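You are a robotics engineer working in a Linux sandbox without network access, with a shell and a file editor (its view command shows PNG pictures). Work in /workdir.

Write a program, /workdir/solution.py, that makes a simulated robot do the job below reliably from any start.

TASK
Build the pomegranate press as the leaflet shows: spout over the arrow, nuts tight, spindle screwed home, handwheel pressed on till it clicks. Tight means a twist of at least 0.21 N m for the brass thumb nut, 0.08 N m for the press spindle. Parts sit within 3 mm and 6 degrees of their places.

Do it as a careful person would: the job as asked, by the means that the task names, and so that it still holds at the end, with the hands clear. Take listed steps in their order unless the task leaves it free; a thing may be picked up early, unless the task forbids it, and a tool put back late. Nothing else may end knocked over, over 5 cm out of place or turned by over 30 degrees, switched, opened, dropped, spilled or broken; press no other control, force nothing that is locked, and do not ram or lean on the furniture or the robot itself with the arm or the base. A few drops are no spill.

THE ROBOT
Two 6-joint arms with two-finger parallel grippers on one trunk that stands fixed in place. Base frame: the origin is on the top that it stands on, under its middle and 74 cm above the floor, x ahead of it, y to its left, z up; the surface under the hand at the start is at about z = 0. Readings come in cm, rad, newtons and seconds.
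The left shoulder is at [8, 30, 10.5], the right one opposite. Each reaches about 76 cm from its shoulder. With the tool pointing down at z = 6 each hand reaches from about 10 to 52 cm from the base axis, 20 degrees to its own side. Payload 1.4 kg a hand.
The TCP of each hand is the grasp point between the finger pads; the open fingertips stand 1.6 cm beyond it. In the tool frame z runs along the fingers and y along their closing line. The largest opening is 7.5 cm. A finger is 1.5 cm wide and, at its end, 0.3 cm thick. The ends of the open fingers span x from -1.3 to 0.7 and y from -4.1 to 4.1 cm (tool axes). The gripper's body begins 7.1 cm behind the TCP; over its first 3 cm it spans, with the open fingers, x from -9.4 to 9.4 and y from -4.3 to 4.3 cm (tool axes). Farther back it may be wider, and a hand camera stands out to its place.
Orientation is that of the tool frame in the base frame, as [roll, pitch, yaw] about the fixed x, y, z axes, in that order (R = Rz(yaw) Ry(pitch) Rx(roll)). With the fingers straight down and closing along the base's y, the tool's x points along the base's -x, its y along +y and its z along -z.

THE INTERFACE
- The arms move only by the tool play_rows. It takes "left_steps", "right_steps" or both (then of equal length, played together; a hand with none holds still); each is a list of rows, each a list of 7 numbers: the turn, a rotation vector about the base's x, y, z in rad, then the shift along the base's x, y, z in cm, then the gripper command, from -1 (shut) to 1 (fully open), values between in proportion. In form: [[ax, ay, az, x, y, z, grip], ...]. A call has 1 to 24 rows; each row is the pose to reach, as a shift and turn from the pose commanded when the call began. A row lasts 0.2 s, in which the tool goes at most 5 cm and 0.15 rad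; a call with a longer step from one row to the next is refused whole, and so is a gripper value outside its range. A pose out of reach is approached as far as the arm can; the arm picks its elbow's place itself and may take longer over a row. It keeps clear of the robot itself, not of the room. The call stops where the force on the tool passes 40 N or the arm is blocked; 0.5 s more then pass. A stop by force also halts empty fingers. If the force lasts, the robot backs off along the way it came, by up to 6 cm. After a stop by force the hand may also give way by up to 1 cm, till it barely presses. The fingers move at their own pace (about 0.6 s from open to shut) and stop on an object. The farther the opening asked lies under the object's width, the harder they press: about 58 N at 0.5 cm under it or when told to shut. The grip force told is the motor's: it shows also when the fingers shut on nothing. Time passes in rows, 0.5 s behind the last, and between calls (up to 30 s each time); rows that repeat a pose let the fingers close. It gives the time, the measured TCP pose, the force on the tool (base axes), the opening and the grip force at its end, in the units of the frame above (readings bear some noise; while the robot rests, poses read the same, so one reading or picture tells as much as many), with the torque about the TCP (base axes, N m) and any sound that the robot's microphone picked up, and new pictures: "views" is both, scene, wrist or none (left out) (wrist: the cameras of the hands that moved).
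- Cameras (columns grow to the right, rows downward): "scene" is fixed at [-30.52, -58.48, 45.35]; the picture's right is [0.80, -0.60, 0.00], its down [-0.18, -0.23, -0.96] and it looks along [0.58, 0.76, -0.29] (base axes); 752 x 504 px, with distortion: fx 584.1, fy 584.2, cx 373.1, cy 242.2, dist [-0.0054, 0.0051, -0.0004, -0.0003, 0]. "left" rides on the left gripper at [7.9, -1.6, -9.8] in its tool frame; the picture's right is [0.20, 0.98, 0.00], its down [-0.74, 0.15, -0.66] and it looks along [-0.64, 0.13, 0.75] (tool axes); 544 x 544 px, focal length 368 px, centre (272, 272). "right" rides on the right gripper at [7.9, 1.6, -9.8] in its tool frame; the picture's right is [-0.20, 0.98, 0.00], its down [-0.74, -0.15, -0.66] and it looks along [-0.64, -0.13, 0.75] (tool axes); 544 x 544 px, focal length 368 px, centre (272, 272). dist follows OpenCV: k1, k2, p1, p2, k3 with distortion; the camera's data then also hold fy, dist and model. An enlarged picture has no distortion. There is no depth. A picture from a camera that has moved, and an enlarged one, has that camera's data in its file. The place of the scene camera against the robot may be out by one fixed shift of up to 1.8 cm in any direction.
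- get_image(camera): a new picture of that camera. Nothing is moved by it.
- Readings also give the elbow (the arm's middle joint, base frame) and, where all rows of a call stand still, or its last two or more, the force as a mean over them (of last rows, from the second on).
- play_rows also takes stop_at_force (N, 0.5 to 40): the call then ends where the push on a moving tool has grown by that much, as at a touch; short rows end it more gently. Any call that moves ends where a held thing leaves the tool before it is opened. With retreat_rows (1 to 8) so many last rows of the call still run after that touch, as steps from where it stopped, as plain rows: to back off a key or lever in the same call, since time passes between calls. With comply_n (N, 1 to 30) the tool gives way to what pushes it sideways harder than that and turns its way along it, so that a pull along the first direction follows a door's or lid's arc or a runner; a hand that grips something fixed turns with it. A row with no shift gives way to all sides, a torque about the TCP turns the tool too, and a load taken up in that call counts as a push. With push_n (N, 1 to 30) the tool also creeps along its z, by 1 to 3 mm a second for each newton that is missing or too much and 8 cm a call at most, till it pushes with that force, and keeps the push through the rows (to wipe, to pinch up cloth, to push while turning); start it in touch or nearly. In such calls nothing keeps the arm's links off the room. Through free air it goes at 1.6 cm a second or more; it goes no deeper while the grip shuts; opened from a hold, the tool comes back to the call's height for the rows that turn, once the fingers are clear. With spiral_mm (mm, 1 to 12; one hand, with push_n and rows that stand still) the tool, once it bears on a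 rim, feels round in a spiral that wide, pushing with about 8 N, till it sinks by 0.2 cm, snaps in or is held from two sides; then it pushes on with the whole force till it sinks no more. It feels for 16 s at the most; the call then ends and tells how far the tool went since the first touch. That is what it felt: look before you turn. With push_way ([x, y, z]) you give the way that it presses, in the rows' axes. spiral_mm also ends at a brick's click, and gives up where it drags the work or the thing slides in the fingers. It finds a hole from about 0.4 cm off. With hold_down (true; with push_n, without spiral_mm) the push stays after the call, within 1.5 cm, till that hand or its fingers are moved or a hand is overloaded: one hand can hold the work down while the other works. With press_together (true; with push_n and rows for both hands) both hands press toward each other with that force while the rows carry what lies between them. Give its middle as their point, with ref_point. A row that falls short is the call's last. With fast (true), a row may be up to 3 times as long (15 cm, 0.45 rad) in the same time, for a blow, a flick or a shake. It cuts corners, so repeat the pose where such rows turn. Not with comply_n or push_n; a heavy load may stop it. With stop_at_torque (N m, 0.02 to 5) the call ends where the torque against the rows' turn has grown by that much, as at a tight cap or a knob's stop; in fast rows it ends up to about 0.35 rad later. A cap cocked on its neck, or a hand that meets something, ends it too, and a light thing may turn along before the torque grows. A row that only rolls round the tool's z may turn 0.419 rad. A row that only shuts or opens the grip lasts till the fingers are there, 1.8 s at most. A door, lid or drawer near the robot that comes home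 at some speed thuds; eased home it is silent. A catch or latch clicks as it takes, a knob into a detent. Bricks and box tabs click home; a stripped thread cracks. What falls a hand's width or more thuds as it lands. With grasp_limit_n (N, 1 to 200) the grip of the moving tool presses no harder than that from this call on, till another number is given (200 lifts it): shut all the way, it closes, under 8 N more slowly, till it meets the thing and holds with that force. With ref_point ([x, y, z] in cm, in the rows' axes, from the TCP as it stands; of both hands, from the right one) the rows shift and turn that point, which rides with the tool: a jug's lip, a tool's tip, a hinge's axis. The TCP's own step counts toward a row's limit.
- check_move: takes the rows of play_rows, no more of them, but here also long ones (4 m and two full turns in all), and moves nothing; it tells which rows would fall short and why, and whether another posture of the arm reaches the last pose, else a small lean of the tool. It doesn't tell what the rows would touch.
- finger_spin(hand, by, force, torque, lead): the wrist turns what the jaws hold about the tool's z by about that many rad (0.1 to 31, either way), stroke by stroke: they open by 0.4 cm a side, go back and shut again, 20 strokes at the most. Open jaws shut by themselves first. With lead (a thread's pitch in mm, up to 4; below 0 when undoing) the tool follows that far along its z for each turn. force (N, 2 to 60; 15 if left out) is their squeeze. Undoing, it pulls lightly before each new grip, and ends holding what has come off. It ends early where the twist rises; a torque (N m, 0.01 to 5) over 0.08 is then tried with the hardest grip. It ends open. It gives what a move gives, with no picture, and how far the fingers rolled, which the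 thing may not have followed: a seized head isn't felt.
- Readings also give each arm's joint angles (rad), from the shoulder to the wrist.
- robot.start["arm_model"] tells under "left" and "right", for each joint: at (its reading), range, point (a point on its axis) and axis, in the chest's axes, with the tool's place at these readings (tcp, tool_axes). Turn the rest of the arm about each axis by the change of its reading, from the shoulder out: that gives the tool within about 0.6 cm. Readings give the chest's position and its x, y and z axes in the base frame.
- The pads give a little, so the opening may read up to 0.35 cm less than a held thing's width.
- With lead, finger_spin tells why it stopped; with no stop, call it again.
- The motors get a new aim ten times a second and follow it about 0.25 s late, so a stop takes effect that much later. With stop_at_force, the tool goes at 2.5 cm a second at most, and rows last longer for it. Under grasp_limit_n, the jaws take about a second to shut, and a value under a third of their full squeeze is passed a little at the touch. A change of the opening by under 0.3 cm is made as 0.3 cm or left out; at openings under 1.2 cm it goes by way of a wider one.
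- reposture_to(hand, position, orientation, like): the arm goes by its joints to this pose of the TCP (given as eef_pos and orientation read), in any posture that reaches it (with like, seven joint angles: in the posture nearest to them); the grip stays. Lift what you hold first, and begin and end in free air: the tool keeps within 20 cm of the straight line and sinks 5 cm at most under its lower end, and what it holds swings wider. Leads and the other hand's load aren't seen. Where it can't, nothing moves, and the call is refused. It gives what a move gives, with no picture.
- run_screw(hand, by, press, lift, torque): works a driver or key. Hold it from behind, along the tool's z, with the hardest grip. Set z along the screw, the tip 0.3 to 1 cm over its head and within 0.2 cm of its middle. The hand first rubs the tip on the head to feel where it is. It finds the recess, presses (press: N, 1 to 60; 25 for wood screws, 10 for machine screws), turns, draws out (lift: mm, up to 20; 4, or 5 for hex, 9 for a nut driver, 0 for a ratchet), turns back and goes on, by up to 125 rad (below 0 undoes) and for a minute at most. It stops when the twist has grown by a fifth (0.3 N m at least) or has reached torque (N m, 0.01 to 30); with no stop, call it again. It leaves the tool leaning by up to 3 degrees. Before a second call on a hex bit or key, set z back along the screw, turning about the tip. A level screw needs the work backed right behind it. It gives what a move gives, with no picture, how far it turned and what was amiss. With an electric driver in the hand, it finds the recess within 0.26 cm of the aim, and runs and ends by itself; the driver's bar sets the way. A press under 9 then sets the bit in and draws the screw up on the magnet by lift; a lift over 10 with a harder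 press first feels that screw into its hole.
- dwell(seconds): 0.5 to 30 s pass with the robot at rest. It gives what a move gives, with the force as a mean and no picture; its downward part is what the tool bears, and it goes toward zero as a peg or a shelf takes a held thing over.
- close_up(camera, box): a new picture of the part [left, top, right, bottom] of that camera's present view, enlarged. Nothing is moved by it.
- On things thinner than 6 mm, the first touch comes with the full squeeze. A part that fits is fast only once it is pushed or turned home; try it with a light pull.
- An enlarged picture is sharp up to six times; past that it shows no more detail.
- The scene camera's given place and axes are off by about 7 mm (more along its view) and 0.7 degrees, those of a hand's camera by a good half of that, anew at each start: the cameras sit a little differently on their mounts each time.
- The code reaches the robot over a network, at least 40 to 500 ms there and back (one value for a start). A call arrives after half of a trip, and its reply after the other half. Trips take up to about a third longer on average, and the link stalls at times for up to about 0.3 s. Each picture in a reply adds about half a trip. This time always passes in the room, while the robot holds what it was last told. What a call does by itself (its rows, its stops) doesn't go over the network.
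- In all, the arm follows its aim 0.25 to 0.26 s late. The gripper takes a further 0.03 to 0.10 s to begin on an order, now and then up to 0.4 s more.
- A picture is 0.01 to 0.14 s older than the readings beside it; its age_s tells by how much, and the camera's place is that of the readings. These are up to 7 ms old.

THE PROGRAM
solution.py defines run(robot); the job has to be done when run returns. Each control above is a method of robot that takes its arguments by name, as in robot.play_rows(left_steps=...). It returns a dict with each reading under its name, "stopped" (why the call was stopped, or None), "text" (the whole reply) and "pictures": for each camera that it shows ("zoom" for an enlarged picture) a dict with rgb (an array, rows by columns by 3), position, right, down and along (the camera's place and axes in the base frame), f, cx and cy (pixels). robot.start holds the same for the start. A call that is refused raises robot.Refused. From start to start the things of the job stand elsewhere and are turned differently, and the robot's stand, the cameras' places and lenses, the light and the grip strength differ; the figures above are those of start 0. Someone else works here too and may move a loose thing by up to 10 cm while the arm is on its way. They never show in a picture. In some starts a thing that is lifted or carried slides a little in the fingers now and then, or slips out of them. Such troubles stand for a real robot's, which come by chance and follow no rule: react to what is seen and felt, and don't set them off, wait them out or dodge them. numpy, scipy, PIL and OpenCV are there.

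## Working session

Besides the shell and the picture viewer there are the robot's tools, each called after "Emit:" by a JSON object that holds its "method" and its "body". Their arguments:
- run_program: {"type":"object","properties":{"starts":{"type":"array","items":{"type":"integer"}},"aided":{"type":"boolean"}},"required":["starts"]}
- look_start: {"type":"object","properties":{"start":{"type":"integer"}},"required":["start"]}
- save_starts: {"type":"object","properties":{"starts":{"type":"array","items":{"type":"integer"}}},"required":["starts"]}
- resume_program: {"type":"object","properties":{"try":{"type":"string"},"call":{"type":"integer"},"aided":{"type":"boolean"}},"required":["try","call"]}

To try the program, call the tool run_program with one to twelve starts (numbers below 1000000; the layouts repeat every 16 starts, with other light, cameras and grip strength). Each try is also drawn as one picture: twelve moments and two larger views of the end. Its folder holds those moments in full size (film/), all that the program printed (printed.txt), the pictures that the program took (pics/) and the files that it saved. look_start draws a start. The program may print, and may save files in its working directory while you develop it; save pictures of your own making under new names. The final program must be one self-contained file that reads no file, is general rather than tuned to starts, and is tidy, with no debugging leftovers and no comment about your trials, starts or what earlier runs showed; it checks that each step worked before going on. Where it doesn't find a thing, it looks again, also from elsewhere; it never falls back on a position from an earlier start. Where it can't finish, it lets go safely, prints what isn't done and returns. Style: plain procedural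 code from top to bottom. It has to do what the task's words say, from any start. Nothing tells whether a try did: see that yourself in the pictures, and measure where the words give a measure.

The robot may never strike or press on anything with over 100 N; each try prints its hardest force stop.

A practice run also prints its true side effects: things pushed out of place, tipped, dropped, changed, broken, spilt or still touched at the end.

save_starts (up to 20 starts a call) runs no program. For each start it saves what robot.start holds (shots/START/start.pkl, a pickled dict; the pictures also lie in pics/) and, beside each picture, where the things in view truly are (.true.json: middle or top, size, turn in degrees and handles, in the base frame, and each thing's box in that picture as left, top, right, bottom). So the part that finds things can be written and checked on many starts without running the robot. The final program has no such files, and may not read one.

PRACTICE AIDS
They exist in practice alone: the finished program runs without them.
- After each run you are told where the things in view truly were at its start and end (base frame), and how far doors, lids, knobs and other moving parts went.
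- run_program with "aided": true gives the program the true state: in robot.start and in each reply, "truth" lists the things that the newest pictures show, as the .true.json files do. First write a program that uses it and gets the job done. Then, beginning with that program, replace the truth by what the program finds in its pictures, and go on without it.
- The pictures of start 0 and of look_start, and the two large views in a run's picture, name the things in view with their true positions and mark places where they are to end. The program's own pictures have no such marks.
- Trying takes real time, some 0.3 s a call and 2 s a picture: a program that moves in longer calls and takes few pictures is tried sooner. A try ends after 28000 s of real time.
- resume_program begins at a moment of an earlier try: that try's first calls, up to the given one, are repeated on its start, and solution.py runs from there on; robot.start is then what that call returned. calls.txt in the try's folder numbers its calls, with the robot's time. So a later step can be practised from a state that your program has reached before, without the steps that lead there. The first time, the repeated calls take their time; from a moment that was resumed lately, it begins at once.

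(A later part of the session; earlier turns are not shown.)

Emit:
{"method": "run_program", "body": {"starts": [144,145,146,147,148,149,150,151,152,153,154,155], "aided": true}}

```text
start 144: the program ran to its end; ended at 2380 s after 1201 calls; force stops 0; side effects: none; picture: runs/032_start144/film.png
truly, at the start (base frame, cm): juice pan middle [11.7, 54.2, 1.1], turned -34.0 degrees; basket floor middle [43.6, 48.6, 0.9], turned -101.0 degrees; oak stave middle [23.0, 10.9, 4.3], turned -101.0 degrees; oak stave middle [22.2, 6.4, 4.3], turned -101.0 degrees; oak stave middle [21.3, 2.0, 4.3], turned -101.0 degrees; oak stave middle [20.4, -2.4, 4.3], turned -101.0 degrees; oak stave middle [27.7, 9.9, 4.3], turned -101.0 degrees; oak stave middle [26.9, 5.5, 4.3], turned -101.0 degrees; oak stave middle [26.0, 1.1, 4.3], turned -101.0 degrees; oak stave middle [25.1, -3.3, 4.3], turned -101.0 degrees; basket hoop middle [39.8, 9.2, 0.9], turned -86.0 degrees; pressing plunger middle [38.9, 62.1, 4.2], turned -79.0 degrees; crossbar middle [42.6, 28.2, 0.8], turned -90.0 degrees; washer middle [41.1, -3.0, 2.7], turned -90.0 degrees; washer middle [41.1, -7.0, 2.7], turned -90.0 degrees; brass thumb nut middle [14.5, 3.8, 1.0], turned -57.0 degrees
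truly, at the end (base frame, cm): juice pan middle [28.9, 28.1, 5.1], turned -91.0 degrees; basket floor middle [30.1, 28.1, 5.3], turned 136.0 degrees; oak stave middle [25.7, 28.0, 8.6], turned -90.0 degrees; oak stave middle [27.0, 31.2, 8.5], turned 46.0 degrees; oak stave middle [27.0, 25.0, 8.6], turned -44.0 degrees; basket hoop middle [30.2, 28.1, 11.8], turned 66.0 degrees; pressing plunger middle [30.1, 28.1, 10.4], turned -122.0 degrees; crossbar middle [30.0, 28.1, 16.8], turned 90.0 degrees; washer middle [30.0, 18.7, 17.7], turned -82.0 degrees; brass thumb nut middle [30.0, 37.2, 18.9], turned 148.0 degrees; brass thumb nut middle [30.0, 18.8, 18.9], turned 166.0 degrees; press spindle middle [30.0, 28.1, 18.2], turned 72.0 degrees; handwheel middle [30.0, 28.1, 22.0], turned 64.0 degrees; press frame middle [30.0, 28.0, 9.8], turned -90.0 degrees; carbon brush middle [28.7, -37.9, 2.0], turned -90.0 degrees; carbon brush middle [28.7, -33.1, 2.0], turned -90.0 degrees
The press is built.
troubles ['69: the arm was stopped on its way', '84: the pan is not where it was', '949: something keeps the spindle from coming down  ']
calls 1201 cpu 260

start 145: the program ran to its end; ended at 2400 s after 1117 calls; force stops 0; side effects: none; picture: runs/032_start145/film.png
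truly, at the start (base frame, cm): juice pan middle [12.2, 46.5, 1.1], turned -4.0 degrees; basket floor middle [44.6, 48.5, 0.9], turned -86.0 degrees; oak stave middle [15.7, 9.0, 4.3], turned -96.0 degrees; oak stave middle [15.3, 4.5, 4.3], turned -96.0 degrees; oak stave middle [14.8, 0.1, 4.3], turned -96.0 degrees; oak stave middle [14.3, -4.4, 4.3], turned -96.0 degrees; oak stave middle [20.5, 8.5, 4.3], turned -96.0 degrees; oak stave middle [20.0, 4.0, 4.3], turned -96.0 degrees; oak stave middle [19.6, -0.4, 4.3], turned -96.0 degrees; oak stave middle [19.1, -4.9, 4.3], turned -96.0 degrees; basket hoop middle [44.2, 8.1, 0.9], turned -98.0 degrees; pressing plunger middle [32.2, 58.3, 4.2], turned -77.0 degrees; crossbar middle [44.2, 29.5, 0.8], turned -99.0 degrees; washer middle [37.1, -2.9, 2.7], turned -96.0 degrees; washer middle [36.7, -6.9, 2.7], turned -96.0 degrees; brass thumb nut middle [17.2, 15.7, 1.0], turned -51.0 degrees
truly, at the end (base frame, cm): juice pan middle [28.8, 28.0, 5.1], turned -90.0 degrees; basket floor middle [30.0, 28.0, 5.3], turned 135.0 degrees; basket hoop middle [30.0, 28.1, 11.8], turned 112.0 degrees; pressing plunger middle [30.1, 28.0, 10.4], turned -123.0 degrees; crossbar middle [30.1, 28.1, 16.8], turned -90.0 degrees; washer middle [30.0, 37.2, 17.7], turned -36.0 degrees; brass thumb nut middle [30.0, 37.2, 18.9], turned -62.0 degrees; brass thumb nut middle [30.0, 18.8, 18.9], turned -105.0 degrees; press spindle middle [30.1, 28.1, 18.1], turned -143.0 degrees; handwheel middle [30.1, 28.1, 22.0], turned 92.0 degrees; carbon brush middle [28.7, -37.9, 2.0], turned -90.0 degrees; carbon brush middle [28.7, -33.1, 2.0], turned -90.0 degrees; press frame middle [30.0, 28.0, 9.8], turned -90.0 degrees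; rubber mount middle [22.5, -37.6, 0.7], turned -90.0 degrees; brush stand middle [28.7, -35.5, 1.0], turned -90.0 degrees; rubber mount middle [22.5, -32.4, 0.7], turned -90.0 degrees
The press is built.
troubles ['1091: the wheel has not clicked  ']
calls 1117 cpu 241

start 146: the program ran to its end; ended at 2704 s after 1345 calls; force stops 1, the hardest at 41 N; side effects: none; picture: runs/032_start146/film.png
truly, at the start (base frame, cm): juice pan middle [26.1, 33.3, 1.1], turned -59.0 degrees; basket floor middle [44.3, 29.0, 0.9], turned -93.0 degrees; oak stave middle [16.1, -12.5, 4.3], turned -86.0 degrees; oak stave middle [16.5, -17.0, 4.3], turned -86.0 degrees; oak stave middle [16.8, -21.5, 4.3], turned -86.0 degrees; oak stave middle [17.2, -26.0, 4.3], turned -86.0 degrees; oak stave middle [20.9, -12.2, 4.3], turned -86.0 degrees; oak stave middle [21.3, -16.6, 4.3], turned -86.0 degrees; oak stave middle [21.6, -21.1, 4.3], turned -86.0 degrees; oak stave middle [22.0, -25.6, 4.3], turned -86.0 degrees; basket hoop middle [38.3, -12.9, 0.9], turned -93.0 degrees; pressing plunger middle [43.8, 42.3, 4.2], turned -161.0 degrees; crossbar middle [46.6, 10.3, 0.8], turned 93.0 degrees; washer middle [44.0, -24.1, 2.7], turned -83.0 degrees; washer middle [44.5, -28.1, 2.7], turned -83.0 degrees; brass thumb nut middle [47.7, -17.4, 1.0], turned -179.0 degrees
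truly, at the end (base frame, cm): juice pan middle [28.8, 8.0, 5.1], turned -90.0 degrees; basket floor middle [30.0, 8.2, 5.3], turned -180.0 degrees; oak stave middle [26.9, 11.3, 8.5], turned -135.0 degrees; oak stave middle [30.0, 3.8, 8.6], turned 0.0 degrees; oak stave middle [30.0, 12.6, 8.5], turned -1.0 degrees; oak stave middle [25.6, 8.2, 8.5], turned -90.0 degrees; basket hoop middle [29.9, 8.1, 11.8], turned -62.0 degrees; pressing plunger middle [30.0, 8.3, 10.4], turned 123.0 degrees; crossbar middle [30.0, 8.1, 16.8], turned 90.0 degrees; brass thumb nut middle [30.0, -1.2, 18.9], turned -21.0 degrees; brass thumb nut middle [30.0, 17.2, 18.9], turned 86.0 degrees; press spindle middle [30.0, 8.1, 18.2], turned -129.0 degrees; handwheel middle [30.0, 8.1, 22.0], turned 116.0 degrees; capacitor middle [28.7, -46.5, 1.6], turned -90.0 degrees; rubber mount middle [22.5, -42.0, 0.7], turned -90.0 degrees; shaft seal middle [28.7, -40.5, 0.5], turned -90.0 degrees
The press is built.
troubles ['1260: the wheel has not clicked  ', '1288: the wheel has not clicked  ', '1317: the wheel has not clicked  ']
calls 1345 cpu 296

start 147: the program ran to its end; ended at 2582 s after 1126 calls; force stops 0; side effects: none; picture: runs/032_start147/film.png
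truly, at the start (base frame, cm): juice pan middle [27.6, 52.3, 1.1], turned -110.0 degrees; basket floor middle [45.0, 48.5, 0.9], turned -90.0 degrees; oak stave middle [17.4, 12.1, 4.3], turned -110.0 degrees; oak stave middle [15.8, 7.9, 4.3], turned -110.0 degrees; oak stave middle [14.3, 3.6, 4.3], turned -110.0 degrees; oak stave middle [12.7, -0.6, 4.3], turned -110.0 degrees; oak stave middle [21.9, 10.4, 4.3], turned -110.0 degrees; oak stave middle [20.3, 6.2, 4.3], turned -110.0 degrees; oak stave middle [18.8, 2.0, 4.3], turned -110.0 degrees; oak stave middle [17.3, -2.2, 4.3], turned -110.0 degrees; basket hoop middle [33.8, 8.0, 0.9], turned -83.0 degrees; pressing plunger middle [45.9, 61.8, 4.2], turned -114.0 degrees; crossbar middle [46.8, 28.4, 0.8], turned -95.0 degrees; washer middle [41.1, -3.0, 2.7], turned -90.0 degrees; washer middle [41.1, -7.0, 2.7], turned -90.0 degrees; brass thumb nut middle [30.8, -12.5, 1.0], turned -115.0 degrees
truly, at the end (base frame, cm): juice pan middle [28.8, 27.9, 5.1], turned -90.0 degrees; basket floor middle [30.1, 27.9, 5.3], turned 2.0 degrees; oak stave middle [25.7, 27.8, 8.6], turned -88.0 degrees; oak stave middle [27.1, 24.7, 8.6], turned -43.0 degrees; basket hoop middle [30.1, 27.9, 11.8], turned 88.0 degrees; pressing plunger middle [30.1, 27.9, 10.4], turned -156.0 degrees; crossbar middle [30.0, 28.1, 16.8], turned 90.0 degrees; washer middle [30.0, 18.8, 17.7], turned -98.0 degrees; brass thumb nut middle [30.0, 18.8, 18.9], turned 52.0 degrees; press spindle middle [30.0, 28.1, 18.2], turned -159.0 degrees; handwheel middle [30.0, 28.1, 22.0], turned -22.0 degrees; carbon brush middle [28.7, -37.9, 2.0], turned -90.0 degrees; press frame middle [30.0, 28.0, 9.8], turned -90.0 degrees;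 carbon brush middle [28.7, -33.1, 2.0], turned -90.0 degrees; rubber mount middle [22.5, -37.6, 0.7], turned -90.0 degrees; brush stand middle [28.7, -35.5, 1.0], turned -90.0 degrees
The press is built.
troubles ['407: the hoop is not where it was']
calls 1126 cpu 189

start 148: the program ran to its end; ended at 2449 s after 1174 calls; force stops 0; side effects: none; picture: runs/032_start148/film.png
truly, at the start (base frame, cm): juice pan middle [21.3, 49.5, 1.1], turned -80.0 degrees; basket floor middle [43.8, 47.6, 0.9], turned -102.0 degrees; oak stave middle [20.6, 8.5, 4.3], turned -111.0 degrees; oak stave middle [19.0, 4.3, 4.3], turned -111.0 degrees; oak stave middle [17.4, 0.1, 4.3], turned -111.0 degrees; oak stave middle [15.7, -4.1, 4.3], turned -111.0 degrees; oak stave middle [25.1, 6.8, 4.3], turned -111.0 degrees; oak stave middle [23.5, 2.6, 4.3], turned -111.0 degrees; oak stave middle [21.8, -1.6, 4.3], turned -111.0 degrees; oak stave middle [20.2, -5.8, 4.3], turned -111.0 degrees; basket hoop middle [39.3, 9.6, 0.9], turned -90.0 degrees; pressing plunger middle [39.1, 61.3, 4.2], turned -105.0 degrees; crossbar middle [42.3, 27.8, 0.8], turned -85.0 degrees; washer middle [38.5, -3.0, 2.7], turned -79.0 degrees; washer middle [39.3, -6.9, 2.7], turned -79.0 degrees; brass thumb nut middle [59.1, 1.3, 1.0], turned -140.0 degrees
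truly, at the end (base frame, cm): juice pan middle [28.8, 28.0, 5.1], turned -91.0 degrees; basket floor middle [30.1, 27.9, 5.3], turned 135.0 degrees; oak stave middle [25.7, 27.9, 8.6], turned -90.0 degrees; oak stave middle [30.1, 23.5, 8.6], turned 0.0 degrees; basket hoop middle [30.1, 28.0, 11.8], turned -43.0 degrees; pressing plunger middle [30.1, 28.0, 10.4], turned -151.0 degrees; crossbar middle [30.1, 28.0, 16.8], turned -90.0 degrees; washer middle [30.0, 37.2, 17.7], turned -46.0 degrees; washer middle [30.0, 18.8, 17.7], turned -91.0 degrees; brass thumb nut middle [30.0, 18.8, 18.9], turned -120.0 degrees; brass thumb nut middle [30.0, 37.2, 18.9], turned 73.0 degrees; press spindle middle [30.1, 28.0, 18.2], turned 103.0 degrees; handwheel middle [30.1, 28.0, 22.0], turned -115.0 degrees; carbon brush middle [28.7, -37.9, 2.0], turned -90.0 degrees; carbon brush middle [28.7, -33.1, 2.0], turned -90.0 degrees; rubber mount middle [22.5, -37.6, 0.7], turned -90.0 degrees
The press is built.
troubles ['725: the hand cannot get at the nut', '732: the hand cannot get at the nut']
calls 1174 cpu 284

start 149: the program ran to its end; ended at 2730 s after 1278 calls; force stops 0; side effects: none; picture: runs/032_start149/film.png
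truly, at the start (base frame, cm): juice pan middle [27.1, 48.7, 1.1], turned -90.0 degrees; basket floor middle [43.5, 48.0, 0.9], turned -87.0 degrees; oak stave middle [14.2, 11.6, 4.3], turned -81.0 degrees; oak stave middle [14.9, 7.1, 4.3], turned -81.0 degrees; oak stave middle [15.6, 2.7, 4.3], turned -81.0 degrees; oak stave middle [16.4, -1.8, 4.3], turned -81.0 degrees; oak stave middle [18.9, 12.3, 4.3], turned -81.0 degrees; oak stave middle [19.6, 7.9, 4.3], turned -81.0 degrees; oak stave middle [20.4, 3.5, 4.3], turned -81.0 degrees; oak stave middle [21.1, -1.0, 4.3], turned -81.0 degrees; basket hoop middle [41.6, 6.4, 0.9], turned -88.0 degrees; pressing plunger middle [41.5, 62.2, 4.2], turned 0.0 degrees; crossbar middle [42.0, 26.9, 0.8], turned -83.0 degrees; washer middle [48.0, -4.3, 2.7], turned -82.0 degrees; brass thumb nut middle [45.9, 22.6, 1.0], turned 169.0 degrees; brass thumb nut middle [17.8, -10.9, 1.0], turned -102.0 degrees
truly, at the end (base frame, cm): juice pan middle [28.8, 28.2, 5.1], turned -93.0 degrees; basket floor middle [30.0, 28.1, 5.3], turned 136.0 degrees; oak stave middle [30.1, 23.7, 8.6], turned 1.0 degrees; oak stave middle [33.2, 25.0, 8.6], turned 47.0 degrees; oak stave middle [26.9, 31.1, 8.5], turned 46.0 degrees; oak stave middle [27.0, 24.9, 8.6], turned -44.0 degrees; oak stave middle [25.7, 28.0, 8.6], turned -89.0 degrees; oak stave middle [29.9, 32.5, 8.5], turned 1.0 degrees; basket hoop middle [30.0, 28.0, 11.8], turned -10.0 degrees; pressing plunger middle [30.0, 28.1, 10.4], turned -45.0 degrees; crossbar middle [30.1, 28.1, 16.8], turned 90.0 degrees; washer middle [30.0, 37.3, 17.7], turned -54.0 degrees; washer middle [30.0, 18.9, 17.7], turned -84.0 degrees; brass thumb nut middle [30.0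, 37.2, 18.9], turned 70.0 degrees; brass thumb nut middle [30.0, 18.8, 18.9], turned -58.0 degrees; press spindle middle [30.1, 28.1, 18.2], turned 151.0 degrees
The press is built.
troubles ['595: the arm was stopped on its way']
calls 1278 cpu 335

start 150: the program ran to its end; ended at 2179 s after 1225 calls; force stops 0; side effects: none; picture: runs/032_start150/film.png
truly, at the start (base frame, cm): juice pan middle [19.8, 50.5, 1.1], turned -84.0 degrees; basket floor middle [43.1, 48.8, 0.9], turned -72.0 degrees; oak stave middle [14.9, 11.3, 4.3], turned -82.0 degrees; oak stave middle [15.6, 6.9, 4.3], turned -82.0 degrees; oak stave middle [16.2, 2.4, 4.3], turned -82.0 degrees; oak stave middle [16.9, -2.0, 4.3], turned -82.0 degrees; oak stave middle [19.7, 12.0, 4.3], turned -82.0 degrees; oak stave middle [20.3, 7.6, 4.3], turned -82.0 degrees; oak stave middle [21.0, 3.1, 4.3], turned -82.0 degrees; oak stave middle [21.6, -1.4, 4.3], turned -82.0 degrees; basket hoop middle [43.0, 7.9, 0.9], turned -82.0 degrees; pressing plunger middle [34.7, 62.2, 4.2], turned -82.0 degrees; crossbar middle [43.3, 28.1, 0.8], turned -80.0 degrees; washer middle [40.5, -5.2, 2.7], turned -89.0 degrees; washer middle [40.5, -9.2, 2.7], turned -89.0 degrees; brass thumb nut middle [41.6, 5.6, 1.0], turned 89.0 degrees
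truly, at the end (base frame, cm): juice pan middle [28.7, 28.0, 5.1], turned -91.0 degrees; basket floor middle [29.9, 27.9, 5.3], turned -2.0 degrees; oak stave middle [26.7, 24.9, 8.6], turned -47.0 degrees; oak stave middle [25.4, 28.1, 8.6], turned -92.0 degrees; oak stave middle [30.0, 32.3, 8.6], turned -1.0 degrees; basket hoop middle [29.8, 28.0, 11.8], turned -5.0 degrees; pressing plunger middle [29.8, 28.0, 10.4], turned -129.0 degrees; crossbar middle [30.1, 28.0, 16.8], turned 90.0 degrees; washer middle [30.0, 37.2, 17.7], turned -47.0 degrees; brass thumb nut middle [30.0, 37.2, 18.9], turned 119.0 degrees; brass thumb nut middle [30.0, 18.8, 18.9], turned 61.0 degrees; press spindle middle [30.1, 28.0, 18.1], turned 132.0 degrees; handwheel middle [30.1, 28.0, 22.0], turned 100.0 degrees; carbon brush middle [28.7, -37.9, 2.0], turned -90.0 degrees; carbon brush middle [28.7, -33.1, 2.0], turned -90.0 degrees; press frame middle [30.0, 28.0, 9.8], turned -90.0 degrees
The press is built.
troubles ['650: the nut is not where it was', '1199: the wheel has not clicked  ']
calls 1225 cpu 247

start 151: the program ran to its end; ended at 2698 s after 1301 calls; force stops 0; side effects: none; picture: runs/032_start151/film.png
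truly, at the start (base frame, cm): juice pan middle [14.0, 50.9, 1.1], turned 61.0 degrees; basket floor middle [41.0, 50.1, 0.9], turned 90.0 degrees; oak stave middle [23.5, 12.0, 4.3], turned -91.0 degrees; oak stave middle [23.4, 7.5, 4.3], turned -91.0 degrees; oak stave middle [23.3, 3.0, 4.3], turned -91.0 degrees; oak stave middle [23.2, -1.5, 4.3], turned -91.0 degrees; oak stave middle [28.3, 11.9, 4.3], turned -91.0 degrees; oak stave middle [28.2, 7.4, 4.3], turned -91.0 degrees; oak stave middle [28.1, 2.9, 4.3], turned -91.0 degrees; oak stave middle [28.0, -1.6, 4.3], turned -91.0 degrees; basket hoop middle [38.6, 8.2, 0.9], turned -96.0 degrees; crossbar middle [44.3, 29.5, 0.8], turned 82.0 degrees; washer middle [45.5, -6.5, 2.7], turned -96.0 degrees; washer middle [45.1, -10.5, 2.7], turned -96.0 degrees; brass thumb nut middle [17.6, -5.4, 1.0], turned -141.0 degrees; brass thumb nut middle [51.8, -11.0, 2.8], turned 12.0 degrees
truly, at the end (base frame, cm): juice pan middle [28.8, 28.1, 5.1], turned -92.0 degrees; basket floor middle [30.2, 28.0, 5.3], turned -41.0 degrees; oak stave middle [26.8, 30.9, 8.6], turned 48.0 degrees; oak stave middle [33.5, 25.1, 8.5], turned 49.0 degrees; oak stave middle [27.3, 24.7, 8.5], turned -41.0 degrees; oak stave middle [25.8, 27.7, 8.6], turned -86.0 degrees; oak stave middle [29.9, 32.4, 8.6], turned 4.0 degrees; oak stave middle [30.5, 23.6, 8.5], turned 4.0 degrees; oak stave middle [33.0, 31.3, 8.6], turned -41.0 degrees; basket hoop middle [30.2, 28.1, 11.8], turned -58.0 degrees; pressing plunger middle [30.3, 28.0, 10.4], turned -135.0 degrees; crossbar middle [30.1, 28.1, 16.8], turned 90.0 degrees; washer middle [30.0, 37.2, 17.7], turned -52.0 degrees; washer middle [30.0, 18.8, 17.7], turned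 -83.0 degrees; brass thumb nut middle [30.0, 37.2, 18.9], turned -157.0 degrees; brass thumb nut middle [30.0, 18.8, 18.9], turned 29.0 degrees
The press is built.
troubles ['575: something keeps the hand from the washer', '668: the nut is not where it was', '996: the spindle is not where it was  ', '1068: something keeps the spindle from coming down  ']
calls 1301 cpu 481

start 152: the program ran to its end; ended at 2851 s after 1613 calls; force stops 0; side effects: none; picture: runs/032_start152/film.png
truly, at the start (base frame, cm): juice pan middle [4.2, 64.0, 1.1], turned 158.0 degrees; basket floor middle [38.9, 72.8, 0.9], turned -92.0 degrees; oak stave middle [14.8, 30.3, 4.3], turned -83.0 degrees; oak stave middle [15.3, 25.9, 4.3], turned -83.0 degrees; oak stave middle [19.5, 30.9, 4.3], turned -83.0 degrees; oak stave middle [20.1, 26.4, 4.3], turned -83.0 degrees; oak stave middle [20.6, 22.0, 4.3], turned -83.0 degrees; oak stave middle [21.1, 17.5, 4.3], turned -83.0 degrees; basket hoop middle [33.4, 34.4, 0.9], turned -89.0 degrees; pressing plunger middle [38.0, 87.4, 4.2], turned -30.0 degrees; crossbar middle [39.9, 54.0, 0.8], turned -86.0 degrees; washer middle [36.1, 22.0, 2.7], turned -90.0 degrees; washer middle [36.1, 18.0, 2.7], turned -90.0 degrees; brass thumb nut middle [36.0, 54.7, 1.0], turned -41.0 degrees; brass thumb nut middle [34.5, 12.5, 1.0], turned -37.0 degrees; press spindle middle [52.3, 19.4, 1.2], turned 48.0 degrees
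truly, at the end (base frame, cm): juice pan middle [23.9, 53.0, 5.1], turned -91.0 degrees; basket floor middle [25.2, 53.0, 5.3], turned 1.0 degrees; oak stave middle [22.0, 56.1, 8.6], turned 47.0 degrees; oak stave middle [25.3, 48.6, 8.5], turned 1.0 degrees; oak stave middle [20.8, 52.9, 8.6], turned 91.0 degrees; oak stave middle [25.1, 57.4, 8.6], turned 2.0 degrees; oak stave middle [28.2, 56.2, 8.6], turned -44.0 degrees; oak stave middle [22.1, 49.9, 8.6], turned -44.0 degrees; basket hoop middle [25.2, 53.1, 11.8], turned -15.0 degrees; pressing plunger middle [25.1, 52.9, 10.4], turned -45.0 degrees; crossbar middle [25.1, 53.1, 16.8], turned -90.0 degrees; washer middle [25.0, 62.3, 17.7], turned -55.0 degrees; washer middle [25.0, 43.8, 17.7], turned -44.0 degrees; brass thumb nut middle [25.0, 62.2, 18.9], turned -157.0 degrees; brass thumb nut middle [25.0, 43.8, 18.9], turned 43.0 degrees; press spindle middle [25.1, 53.1, 18.2], turned 119.0 degrees
The press is built.
troubles ['870: the bar is not where it was', '1584: the wheel has not clicked  ']
calls 1613 cpu 408

start 153: the program ran to its end; ended at 2993 s after 1299 calls; force stops 0; side effects: none; picture: runs/032_start153/film.png
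truly, at the start (base frame, cm): juice pan middle [23.0, 33.1, 1.1], turned -96.0 degrees; basket floor middle [42.6, 29.3, 0.9], turned -103.0 degrees; oak stave middle [19.1, -10.4, 4.3], turned -89.0 degrees; oak stave middle [19.1, -14.9, 4.3], turned -89.0 degrees; oak stave middle [19.2, -19.4, 4.3], turned -89.0 degrees; oak stave middle [19.2, -23.9, 4.3], turned -89.0 degrees; oak stave middle [23.9, -10.3, 4.3], turned -89.0 degrees; oak stave middle [23.9, -14.8, 4.3], turned -89.0 degrees; oak stave middle [24.0, -19.3, 4.3], turned -89.0 degrees; oak stave middle [24.0, -23.8, 4.3], turned -89.0 degrees; basket hoop middle [38.1, -12.6, 0.9], turned -5.0 degrees; pressing plunger middle [37.4, 43.2, 4.2], turned -89.0 degrees; crossbar middle [44.2, 9.0, 0.8], turned -100.0 degrees; washer middle [42.2, -23.1, 2.7], turned -94.0 degrees; washer middle [41.9, -27.1, 2.7], turned -94.0 degrees; brass thumb nut middle [39.8, 4.6, 1.3], turned -91.0 degrees
truly, at the end (base frame, cm): juice pan middle [28.8, 8.1, 5.1], turned -89.0 degrees; basket floor middle [30.0, 8.2, 5.3], turned -180.0 degrees; oak stave middle [26.9, 11.3, 8.5], turned -135.0 degrees; oak stave middle [25.6, 8.1, 8.5], turned -91.0 degrees; basket hoop middle [30.0, 8.2, 11.8], turned -68.0 degrees; pressing plunger middle [30.0, 8.3, 10.4], turned -164.0 degrees; crossbar middle [30.0, 7.9, 16.8], turned -90.0 degrees; washer middle [30.0, -1.2, 17.7], turned -30.0 degrees; brass thumb nut middle [30.0, -1.2, 18.9], turned 102.0 degrees; brass thumb nut middle [30.0, 17.2, 18.9], turned -75.0 degrees; press spindle middle [30.0, 7.9, 18.1], turned 99.0 degrees; handwheel middle [30.0, 7.9, 22.0], turned -125.0 degrees; capacitor middle [28.7, -46.5, 1.6], turned -90.0 degrees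; rubber mount middle [22.5, -42.0, 0.7], turned -90.0 degrees; shaft seal middle [28.7, -40.5, 0.5], turned -90.0 degrees; carbon brush middle [28.7, -53.1, 2.0], turned -90.0 degrees
The press is built.
troubles []
calls 1299 cpu 268

start 154: the program ran to its end; ended at 2629 s after 1189 calls; force stops 0; side effects: none; picture: runs/032_start154/film.png
truly, at the start (base frame, cm): juice pan middle [24.1, 29.4, 1.1], turned -4.0 degrees; basket floor middle [43.0, 28.2, 0.9], turned -101.0 degrees; oak stave middle [21.7, -8.8, 4.3], turned -89.0 degrees; oak stave middle [21.8, -13.3, 4.3], turned -89.0 degrees; oak stave middle [21.8, -17.8, 4.3], turned -89.0 degrees; oak stave middle [21.9, -22.3, 4.3], turned -89.0 degrees; oak stave middle [26.5, -8.8, 4.3], turned -89.0 degrees; oak stave middle [26.6, -13.3, 4.3], turned -89.0 degrees; oak stave middle [26.6, -17.8, 4.3], turned -89.0 degrees; oak stave middle [26.7, -22.3, 4.3], turned -89.0 degrees; basket hoop middle [43.8, -12.3, 0.9], turned 175.0 degrees; pressing plunger middle [41.8, 46.0, 4.2], turned -131.0 degrees; crossbar middle [44.0, 8.8, 0.8], turned -76.0 degrees; washer middle [44.3, -25.4, 2.7], turned -72.0 degrees; washer middle [45.6, -29.2, 2.7], turned -72.0 degrees; brass thumb nut middle [12.9, -14.4, 1.0], turned -107.0 degrees
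truly, at the end (base frame, cm): juice pan middle [28.7, 8.0, 5.1], turned -89.0 degrees; basket floor middle [30.0, 8.1, 5.3], turned -178.0 degrees; oak stave middle [34.3, 8.2, 8.6], turned -89.0 degrees; oak stave middle [33.1, 5.1, 8.6], turned -134.0 degrees; oak stave middle [30.1, 3.7, 8.6], turned -178.0 degrees; oak stave middle [32.9, 11.3, 8.6], turned -43.0 degrees; oak stave middle [26.7, 11.1, 8.5], turned -133.0 degrees; oak stave middle [29.8, 12.5, 8.5], turned 2.0 degrees; oak stave middle [25.6, 8.0, 8.5], turned -88.0 degrees; oak stave middle [26.9, 4.9, 8.6], turned -44.0 degrees; basket hoop middle [30.0, 8.1, 11.8], turned -152.0 degrees; pressing plunger middle [29.8, 8.1, 10.4], turned 169.0 degrees; crossbar middle [29.9, 8.0, 16.8], turned -90.0 degrees; washer middle [29.9, 17.2, 17.7], turned 15.0 degrees; washer middle [30.0, -1.1, 17.7], turned -16.0 degrees; brass thumb nut middle [30.0, 17.2, 18.9], turned -42.0 degrees
The press is built.
troubles []
calls 1189 cpu 243

start 155: the program ran to its end; ended at 2782 s after 1331 calls; force stops 0; side effects: none; picture: runs/032_start155/film.png
truly, at the start (base frame, cm): juice pan middle [16.6, 48.3, 1.1], turned -87.0 degrees; basket floor middle [45.0, 49.9, 0.9], turned -87.0 degrees; oak stave middle [21.0, 7.6, 4.3], turned -79.0 degrees; oak stave middle [21.8, 3.1, 4.3], turned -79.0 degrees; oak stave middle [22.6, -1.3, 4.3], turned -79.0 degrees; oak stave middle [23.4, -5.7, 4.3], turned -79.0 degrees; oak stave middle [25.7, 8.4, 4.3], turned -79.0 degrees; oak stave middle [26.5, 4.0, 4.3], turned -79.0 degrees; oak stave middle [27.3, -0.4, 4.3], turned -79.0 degrees; oak stave middle [28.1, -4.8, 4.3], turned -79.0 degrees; basket hoop middle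 [37.4, 9.0, 0.9], turned -90.0 degrees; pressing plunger middle [40.6, 62.4, 4.2], turned -83.0 degrees; crossbar middle [45.0, 29.0, 0.8], turned -79.0 degrees; washer middle [44.2, -4.2, 2.7], turned -103.0 degrees; washer middle [43.3, -8.1, 2.7], turned -103.0 degrees; brass thumb nut middle [48.4, 9.4, 1.0], turned -95.0 degrees
truly, at the end (base frame, cm): juice pan middle [28.8, 28.1, 5.1], turned -92.0 degrees; basket floor middle [29.8, 28.1, 5.3], turned -179.0 degrees; oak stave middle [33.0, 25.0, 8.6], turned 47.0 degrees; basket hoop middle [29.9, 28.2, 11.8], turned -59.0 degrees; pressing plunger middle [30.0, 28.0, 10.4], turned -156.0 degrees; crossbar middle [30.1, 27.9, 16.8], turned -90.0 degrees; washer middle [30.1, 37.2, 17.7], turned -55.0 degrees; washer middle [29.9, 18.8, 17.7], turned 173.0 degrees; brass thumb nut middle [30.0, 18.8, 18.9], turned -88.0 degrees; brass thumb nut middle [30.0, 37.2, 18.9], turned 150.0 degrees; press spindle middle [30.1, 27.9, 18.2], turned 150.0 degrees; handwheel middle [30.1, 27.9, 22.0], turned 143.0 degrees; press frame middle [30.0, 28.0, 9.8], turned -90.0 degrees; carbon brush middle [28.7, -37.9, 2.0], turned -90.0 degrees; carbon brush middle [28.7, -33.1, 2.0], turned -90.0 degrees; rubber mount middle [22.5, -37.6, 0.7], turned -90.0 degrees
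The press is built.
troubles ['208: the floor does not go into its place', '243: the floor is not where it was']
calls 1331 cpu 263
```

```bash
cd /workdir; cat tmp/N; for r in 145 146 150 152; do echo == $r; grep -n "push\|TROUBLE\|heard\|RESULT wheel\|STOP.*force" runs/032_start$r/notes.txt | awk -F: '$2>1030' | cut -d: -f2- | cut -c1-210 | tail -n 32; done
```

```text
#!/bin/bash
grep -vE "settle|fits|DUMP|SAYS stop|SAYS every|guard every" /workdir/runs/$1/notes.txt | awk -F: -v a=$2 -v b=$3 '$1>=a && $1<=b' | cut -c1-${4:-180}
== 145
1070: RESULT wheel [1.01 0.03 0.  ] [ 0.02 -0.02 -0.04]  
1081: push 10 F[-2.9, 0.5, 11.7] M[0.05, 0.35, 0.0] w2.26
1082: push 16 F[-6.4, 2.6, 17.1] M[-0.08, 0.39, -0.02] w2.26
1083: push 21 F[-9.9, 1.4, 18.2] M[-0.22, 0.38, 0.03] w2.26
1084: push 26 F[-12.1, 3.1, 22.6] M[-0.18, 0.4, 0.1] w2.3
1085: push 30 F[-13.2, 5.5, 30.8] M[-0.32, 0.4, 0.05] w2.3
1086: push 30 F[-10.7, -1.7, 27.8] M[-0.32, 0.31, 0.29] w2.3
1091: RESULT wheel [ 0.7  -1.07 -0.  ] [-0.04 -0.    0.12]  
1091: TROUBLE the wheel has not clicked  
1110: push 10 F[-4.9, -1.1, 12.6] M[0.05, 0.36, 0.04] w2.26
1111: SAYS heard snap
1111: push 16 F[-8.6, -1.6, 17.5] M[0.47, 0.43, 0.2] w2.26
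1116: RESULT wheel [ 1.   -0.92  0.  ] [-0.02 -0.03  0.02]  
== 146
1238: RESULT wheel [-0.93 -0.03  0.  ] [ 0.   -0.02 -0.03]  
1250: push 10 F[-0.5, -0.5, 10.8] M[0.11, 0.17, 0.05] w2.3
1251: push 16 F[-4.2, 2.3, 17.0] M[0.18, 0.27, 0.03] w2.3
1252: push 21 F[-8.3, 5.0, 16.4] M[0.1, 0.14, 0.02] w2.3
1253: push 26 F[-7.0, 6.0, 26.0] M[0.21, 0.19, -0.03] w2.3
1254: push 30 F[-8.5, 7.5, 29.8] M[0.15, 0.25, -0.02] w2.3
1255: push 30 F[-11.7, 7.7, 26.9] M[0.16, 0.14, 0.08] w2.3
1260: RESULT wheel [-0.63  0.92  0.  ] [-0.03  0.03  0.12]  
1260: TROUBLE the wheel has not clicked  
1278: push 10 F[-4.0, -0.1, 11.7] M[0.1, 0.23, 0.03] w2.27
1279: push 16 F[-5.6, 1.2, 18.2] M[0.31, 0.32, 0.04] w2.27
1280: push 21 F[-9.5, 4.6, 21.5] M[0.14, 0.31, -0.02] w2.27
1281: push 26 F[-13.2, 7.1, 26.2] M[0.17, 0.2, 0.06] w2.27
1282: push 30 F[-16.5, 7.4, 32.0] M[0.16, 0.16, 0.02] w2.27
1283: STOP play_rows stopped in row 10 (left hand): the force on the tool passed its limit at 41 N (the readings are from after the stop); the commanded pose is now the measured one
1283: push 30 F[-2.8, 3.5, 3.3] M[0.23, 0.03, 0.05] w2.3
1288: RESULT wheel [-1.    0.71  0.  ] [0.01 0.02 0.11]  
1288: TROUBLE the wheel has not clicked  
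1307: push 10 F[2.7, 4.5, 11.1] M[0.23, 0.22, 0.03] w2.26
1308: push 16 F[-2.1, 6.2, 13.1] M[0.3, 0.26, 0.08] w2.26
1309: push 21 F[-1.7, 8.7, 18.7] M[0.33, 0.25, 0.06] w2.26
1310: push 26 F[-3.6, 8.1, 24.3] M[0.51, 0.4, 0.11] w2.27
1311: push 30 F[-6.2, 6.8, 29.3] M[0.52, 0.46, 0.19] w2.27
1312: push 30 F[-7.2, 8.0, 28.0] M[0.48, 0.17, 0.05] w2.27
1317: RESULT wheel [-0.42  0.87  0.  ] [0.05 0.05 0.2 ]  
1317: TROUBLE the wheel has not clicked  
1336: push 10 F[-0.8, 2.9, 11.8] M[0.19, 0.17, -0.04] w2.29
1337: push 16 F[-1.9, 4.9, 15.8] M[0.24, 0.18, -0.03] w2.29
1338: push 21 F[-4.1, 9.1, 21.5] M[0.25, 0.2, -0.09] w2.29
1339: SAYS heard snap
1339: push 26 F[-6.5, 12.5, 26.1] M[-0.15, 0.61, -0.14] w2.3
1344: RESULT wheel [-0.73  1.38  0.  ] [-0.02 -0.02 -0.02]  
== 150
1176: RESULT wheel [ 0.99 -0.64  0.  ] [-0.   -0.01 -0.04]  
1189: push 10 F[-3.6, 1.9, 9.4] M[0.09, 0.26, -0.04] w2.3
1190: push 16 F[-7.1, 1.4, 17.5] M[0.14, 0.31, 0.02] w2.3
1191: push 21 F[-9.8, 4.9, 20.0] M[-0.07, 0.35, -0.16] w2.3
1192: push 26 F[-9.3, 2.4, 25.5] M[-0.19, 0.44, -0.02] w2.3
1193: push 30 F[-11.6, 1.9, 29.4] M[-0.08, 0.28, 0.11] w2.3
1194: push 30 F[-10.9, 2.6, 32.2] M[-0.24, 0.35, 0.11] w2.3
1199: RESULT wheel [ 0.26 -1.78 -0.  ] [-0.02  0.01  0.12]  
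1199: TROUBLE the wheel has not clicked  
1218: push 10 F[-2.6, -1.1, 11.4] M[0.01, 0.27, -0.03] w2.3
1219: SAYS heard snap
1219: push 16 F[-7.1, 0.0, 17.9] M[0.19, 0.45, 0.08] w2.3
1224: RESULT wheel [ 0.48 -1.68 -0.  ] [-0.01  0.    0.  ]  
== 152
1559: RESULT wheel [-0.15 -0.28 -0.  ] [-0.06  0.08  0.11]  
1574: push 10 F[-0.7, -2.1, 11.6] M[-0.2, 0.01, -0.01] w2.29
1575: push 16 F[-2.8, -4.9, 16.5] M[-0.17, -0.04, -0.04] w2.29
1576: push 21 F[-5.5, -7.4, 20.2] M[-0.07, 0.07, -0.01] w2.29
1577: push 26 F[-6.9, -8.3, 24.5] M[-0.03, 0.1, -0.02] w2.29
1578: push 30 F[-7.4, -9.1, 28.3] M[0.08, 0.16, -0.13] w2.31
1579: push 30 F[-7.3, -6.7, 31.4] M[0.0, 0.2, -0.17] w2.31
1584: RESULT wheel [ 0.26 -0.74 -0.  ] [-0.07 -0.08  0.16]  
1584: TROUBLE the wheel has not clicked  
1603: push 10 F[-3.0, -0.7, 10.6] M[-0.09, 0.17, 0.04] w2.31
1604: push 16 F[-5.6, -2.4, 17.1] M[-0.07, 0.14, 0.02] w2.31
1605: push 21 F[-7.8, -4.4, 21.8] M[-0.07, 0.11, -0.04] w2.31
1606: push 26 F[-11.5, -5.9, 26.3] M[-0.03, 0.18, -0.06] w2.31
1607: SAYS heard snap
1607: push 30 F[-17.7, -8.6, 28.7] M[0.09, -0.49, -0.09] w2.33
1612: RESULT wheel [-0.26 -0.5  -0.  ] [-0.14 -0.06  0.08]  
```

```bash
cd /workdir; awk -F: '$1>=925 && $1<=951' runs/032_start144/notes.txt | grep -v "SAYS\|DUMP" | cut -c1-200; echo; awk -F: '$1>=1050 && $1<=1069' runs/032_start151/notes.txt | grep -v "SAYS\|DUMP" | cut -c1-200
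```

```text
925: fits spind:0.80/82/2.5
925:   settle [0.03 0.08 1.67] 0.55 [-0.28  0.58 -0.77  0.35 -0.81 -0.65] [0.26 0.59 0.25 0.08 0.53 0.5 ]
926:   settle [-0.01  0.05  0.3 ] 0.26 [-0.32  0.66 -0.61  0.2  -0.87 -0.77] [0.28 0.57 0.31 0.11 0.55 0.46]
927: fits spind:0.81/75/2.1
927:   settle [-0.04  0.1   0.54] 0.21 [-0.32  0.66 -0.61  0.2  -0.87 -0.77] [0.28 0.57 0.31 0.11 0.55 0.46]
928:   settle [0.05 0.04 0.29] 0.44 [-0.3   0.77 -0.55  0.17 -0.74 -0.68] [0.26 0.58 0.32 0.12 0.5  0.43]
929:   settle [-0.01 -0.06 -0.16] 0.42 [-0.32  0.71 -0.55  0.16 -0.88 -0.74] [0.27 0.55 0.32 0.12 0.42 0.41]
930:   settle [ 0.01  0.04 -0.16] 0.11 [-0.32  0.69 -0.63  0.27 -0.86 -0.73] [0.27 0.56 0.32 0.11 0.41 0.4 ]
931:   settle [-0.01 -0.1   1.47] 0.24 [-0.3   0.65 -0.7   0.31 -0.82 -0.68] [0.25 0.57 0.36 0.13 0.41 0.4 ]
932:   settle [ 0.06 -0.05  0.22] 0.32 [-0.29  0.72 -0.62  0.23 -0.94 -0.73] [0.25 0.59 0.37 0.14 0.38 0.39]
933:   settle [-0.14 -0.03 -0.36] 0.46 [-0.29  0.66 -0.74  0.26 -0.87 -0.73] [0.26 0.58 0.35 0.13 0.36 0.39]
934:   settle [-0.    0.01 -0.03] 0.06 [-0.3   0.64 -0.72  0.24 -0.89 -0.73] [0.25 0.59 0.34 0.13 0.35 0.39]
935: fits block:1.00/19/0.9 spind:0.79/86/1.2
935:   settle [-0.07 -0.01 -0.05] 0.04 [-0.3   0.64 -0.72  0.24 -0.89 -0.73] [0.25 0.59 0.34 0.13 0.35 0.39]
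935: before grip [-0.   -0.   -0.   -0.06 -0.06 -0.01]
938: fits block:1.00/27/0.6 spind:0.80/68/1.5
938: in hand [-0.    0.01 -0.    0.01 -0.02 -0.04] 2.67
941: fits block:0.87/92/2.4 spind:0.83/67/0.8
941:   settle [-0.09  0.06 -0.55] 1.88 [-0.1  -0.46 -0.75 -0.48 -0.02 -0.58] [0.27 0.66 0.44 0.22 0.41 0.4 ]
942:   settle [-0.14  0.05 -0.32] 1.01 [-0.1  -1.02 -0.18 -1.04  0.22 -0.92] [0.27 0.71 0.49 0.26 0.42 0.38]
943:   settle [0.05 0.09 0.28] 0.10 [-0.1  -1.11  0.29 -1.44  0.24 -0.96] [0.27 0.71 0.52 0.29 0.42 0.41]
944:   settle [0.   0.07 0.08] 0.18 [-0.09 -1.19  0.53 -1.62  0.31 -0.95] [0.27 0.72 0.53 0.3  0.43 0.4 ]
945: fits block:0.86/97/1.0 spind:0.84/67/0.6
945: line up [0.   0.27 0.  ] [ 0.08  0.04 -0.01] 
945:   settle [0.03 0.04 0.93] 0.28 [-0.09 -1.19  0.53 -1.62  0.31 -0.95] [0.27 0.72 0.53 0.3  0.43 0.4 ]
946:   settle [-0.    0.13  0.39] 0.24 [-0.08 -1.22  1.02 -2.1   0.43 -0.94] [0.27 0.72 0.56 0.33 0.43 0.4 ]
947:   settle [-0.09 -0.05 -0.09] 0.20 [-0.12 -1.17  0.83 -2.    0.38 -0.92] [0.27 0.72 0.55 0.32 0.43 0.4 ]
948:   settle [ 0.05 -0.11 -0.12] 0.20 [-0.08 -1.2   0.74 -1.94  0.31 -0.92] [0.25 0.7  0.61 0.37 0.47 0.4 ]
949: TROUBLE something keeps the spindle from coming down  

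1050:   settle [-0.02  0.05  0.04] 0.34 [-0.12 -0.06  0.25  0.11  0.09 -0.07] [0.22 0.46 0.43 0.3  0.41 0.3 ]
1051: fits !rack:0.55/11/1.5 spind:0.55/118/2.0
1051:   settle [-0.03  0.05  0.27] 0.39 [-0.12 -0.06  0.25  0.11  0.09 -0.07] [0.22 0.46 0.43 0.3  0.41 0.3 ]
1052:   settle [-0.08  0.04 -0.04] 0.49 [-0.13 -0.22  0.27  0.07  0.23 -0.01] [0.22 0.45 0.43 0.31 0.52 0.27]
1052:   settle [-0.08  0.04  1.66] 0.49 [-0.13 -0.22  0.27  0.07  0.23 -0.01] [0.22 0.45 0.43 0.31 0.52 0.27]
1053:   settle [-0.02 -0.01  0.21] 0.27 [-0.19 -0.14  0.48 -0.31  0.18  0.04] [0.22 0.46 0.44 0.33 0.5  0.29]
1054:   settle [ 0.08 -0.04  0.19] 0.14 [-0.08 -0.09  0.65 -0.58  0.14  0.07] [0.15 0.46 0.45 0.34 0.51 0.3 ]
1055:   settle [0.01 0.03 0.18] 0.14 [-0.11 -0.05  0.79 -0.79  0.12  0.05] [0.13 0.46 0.46 0.35 0.52 0.3 ]
1056: fits spind:0.62/125/1.3
1056:   settle [ 0.02 -0.05  0.2 ] 0.19 [-0.11 -0.05  0.79 -0.79  0.12  0.05] [0.13 0.46 0.46 0.35 0.52 0.3 ]
1057:   settle [ 0.07 -0.    0.15] 0.16 [-0.1   0.02  0.88 -0.91  0.1   0.08] [0.13 0.47 0.47 0.36 0.53 0.3 ]
1057: before grip [ 0.    0.    0.    0.   -0.03  0.16]
1060: fits !rack:0.45/11/1.7 spind:0.73/92/3.7
1060: in hand [-0.01  0.    0.02 -0.05 -0.05  0.17] 2.66
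1064: fits bar:0.88/161/3.0 nut:0.82/86/0.6 nut:0.73/30/1.5 !washe:0.40/33/1.7 spind:0.73/97/2.3
1064:   settle [ 0.11 -0.41 -1.06] 2.04 [ 0.33 -0.92  1.25 -1.    0.37  0.07] [0.15 0.37 0.54 0.78 0.54 0.3 ]
1065:   settle [-0.4  -0.13 -0.27] 1.27 [ 0.2  -1.43  1.76 -1.51  0.43  0.02] [0.14 0.7  0.87 0.86 0.51 0.31]
1066:   settle [ 0.03 -0.01 -0.57] 0.92 [ 0.2  -1.92  2.26 -2.05  0.45  0.15] [0.14 0.84 1.   0.91 0.51 0.3 ]
1067:   settle [ 0.02 -0.01 -0.53] 0.58 [ 0.19 -2.02  2.04 -2.    0.38  0.17] [0.15 0.85 0.96 0.9  0.5  0.31]
1068: TROUBLE something keeps the spindle from coming down  
```

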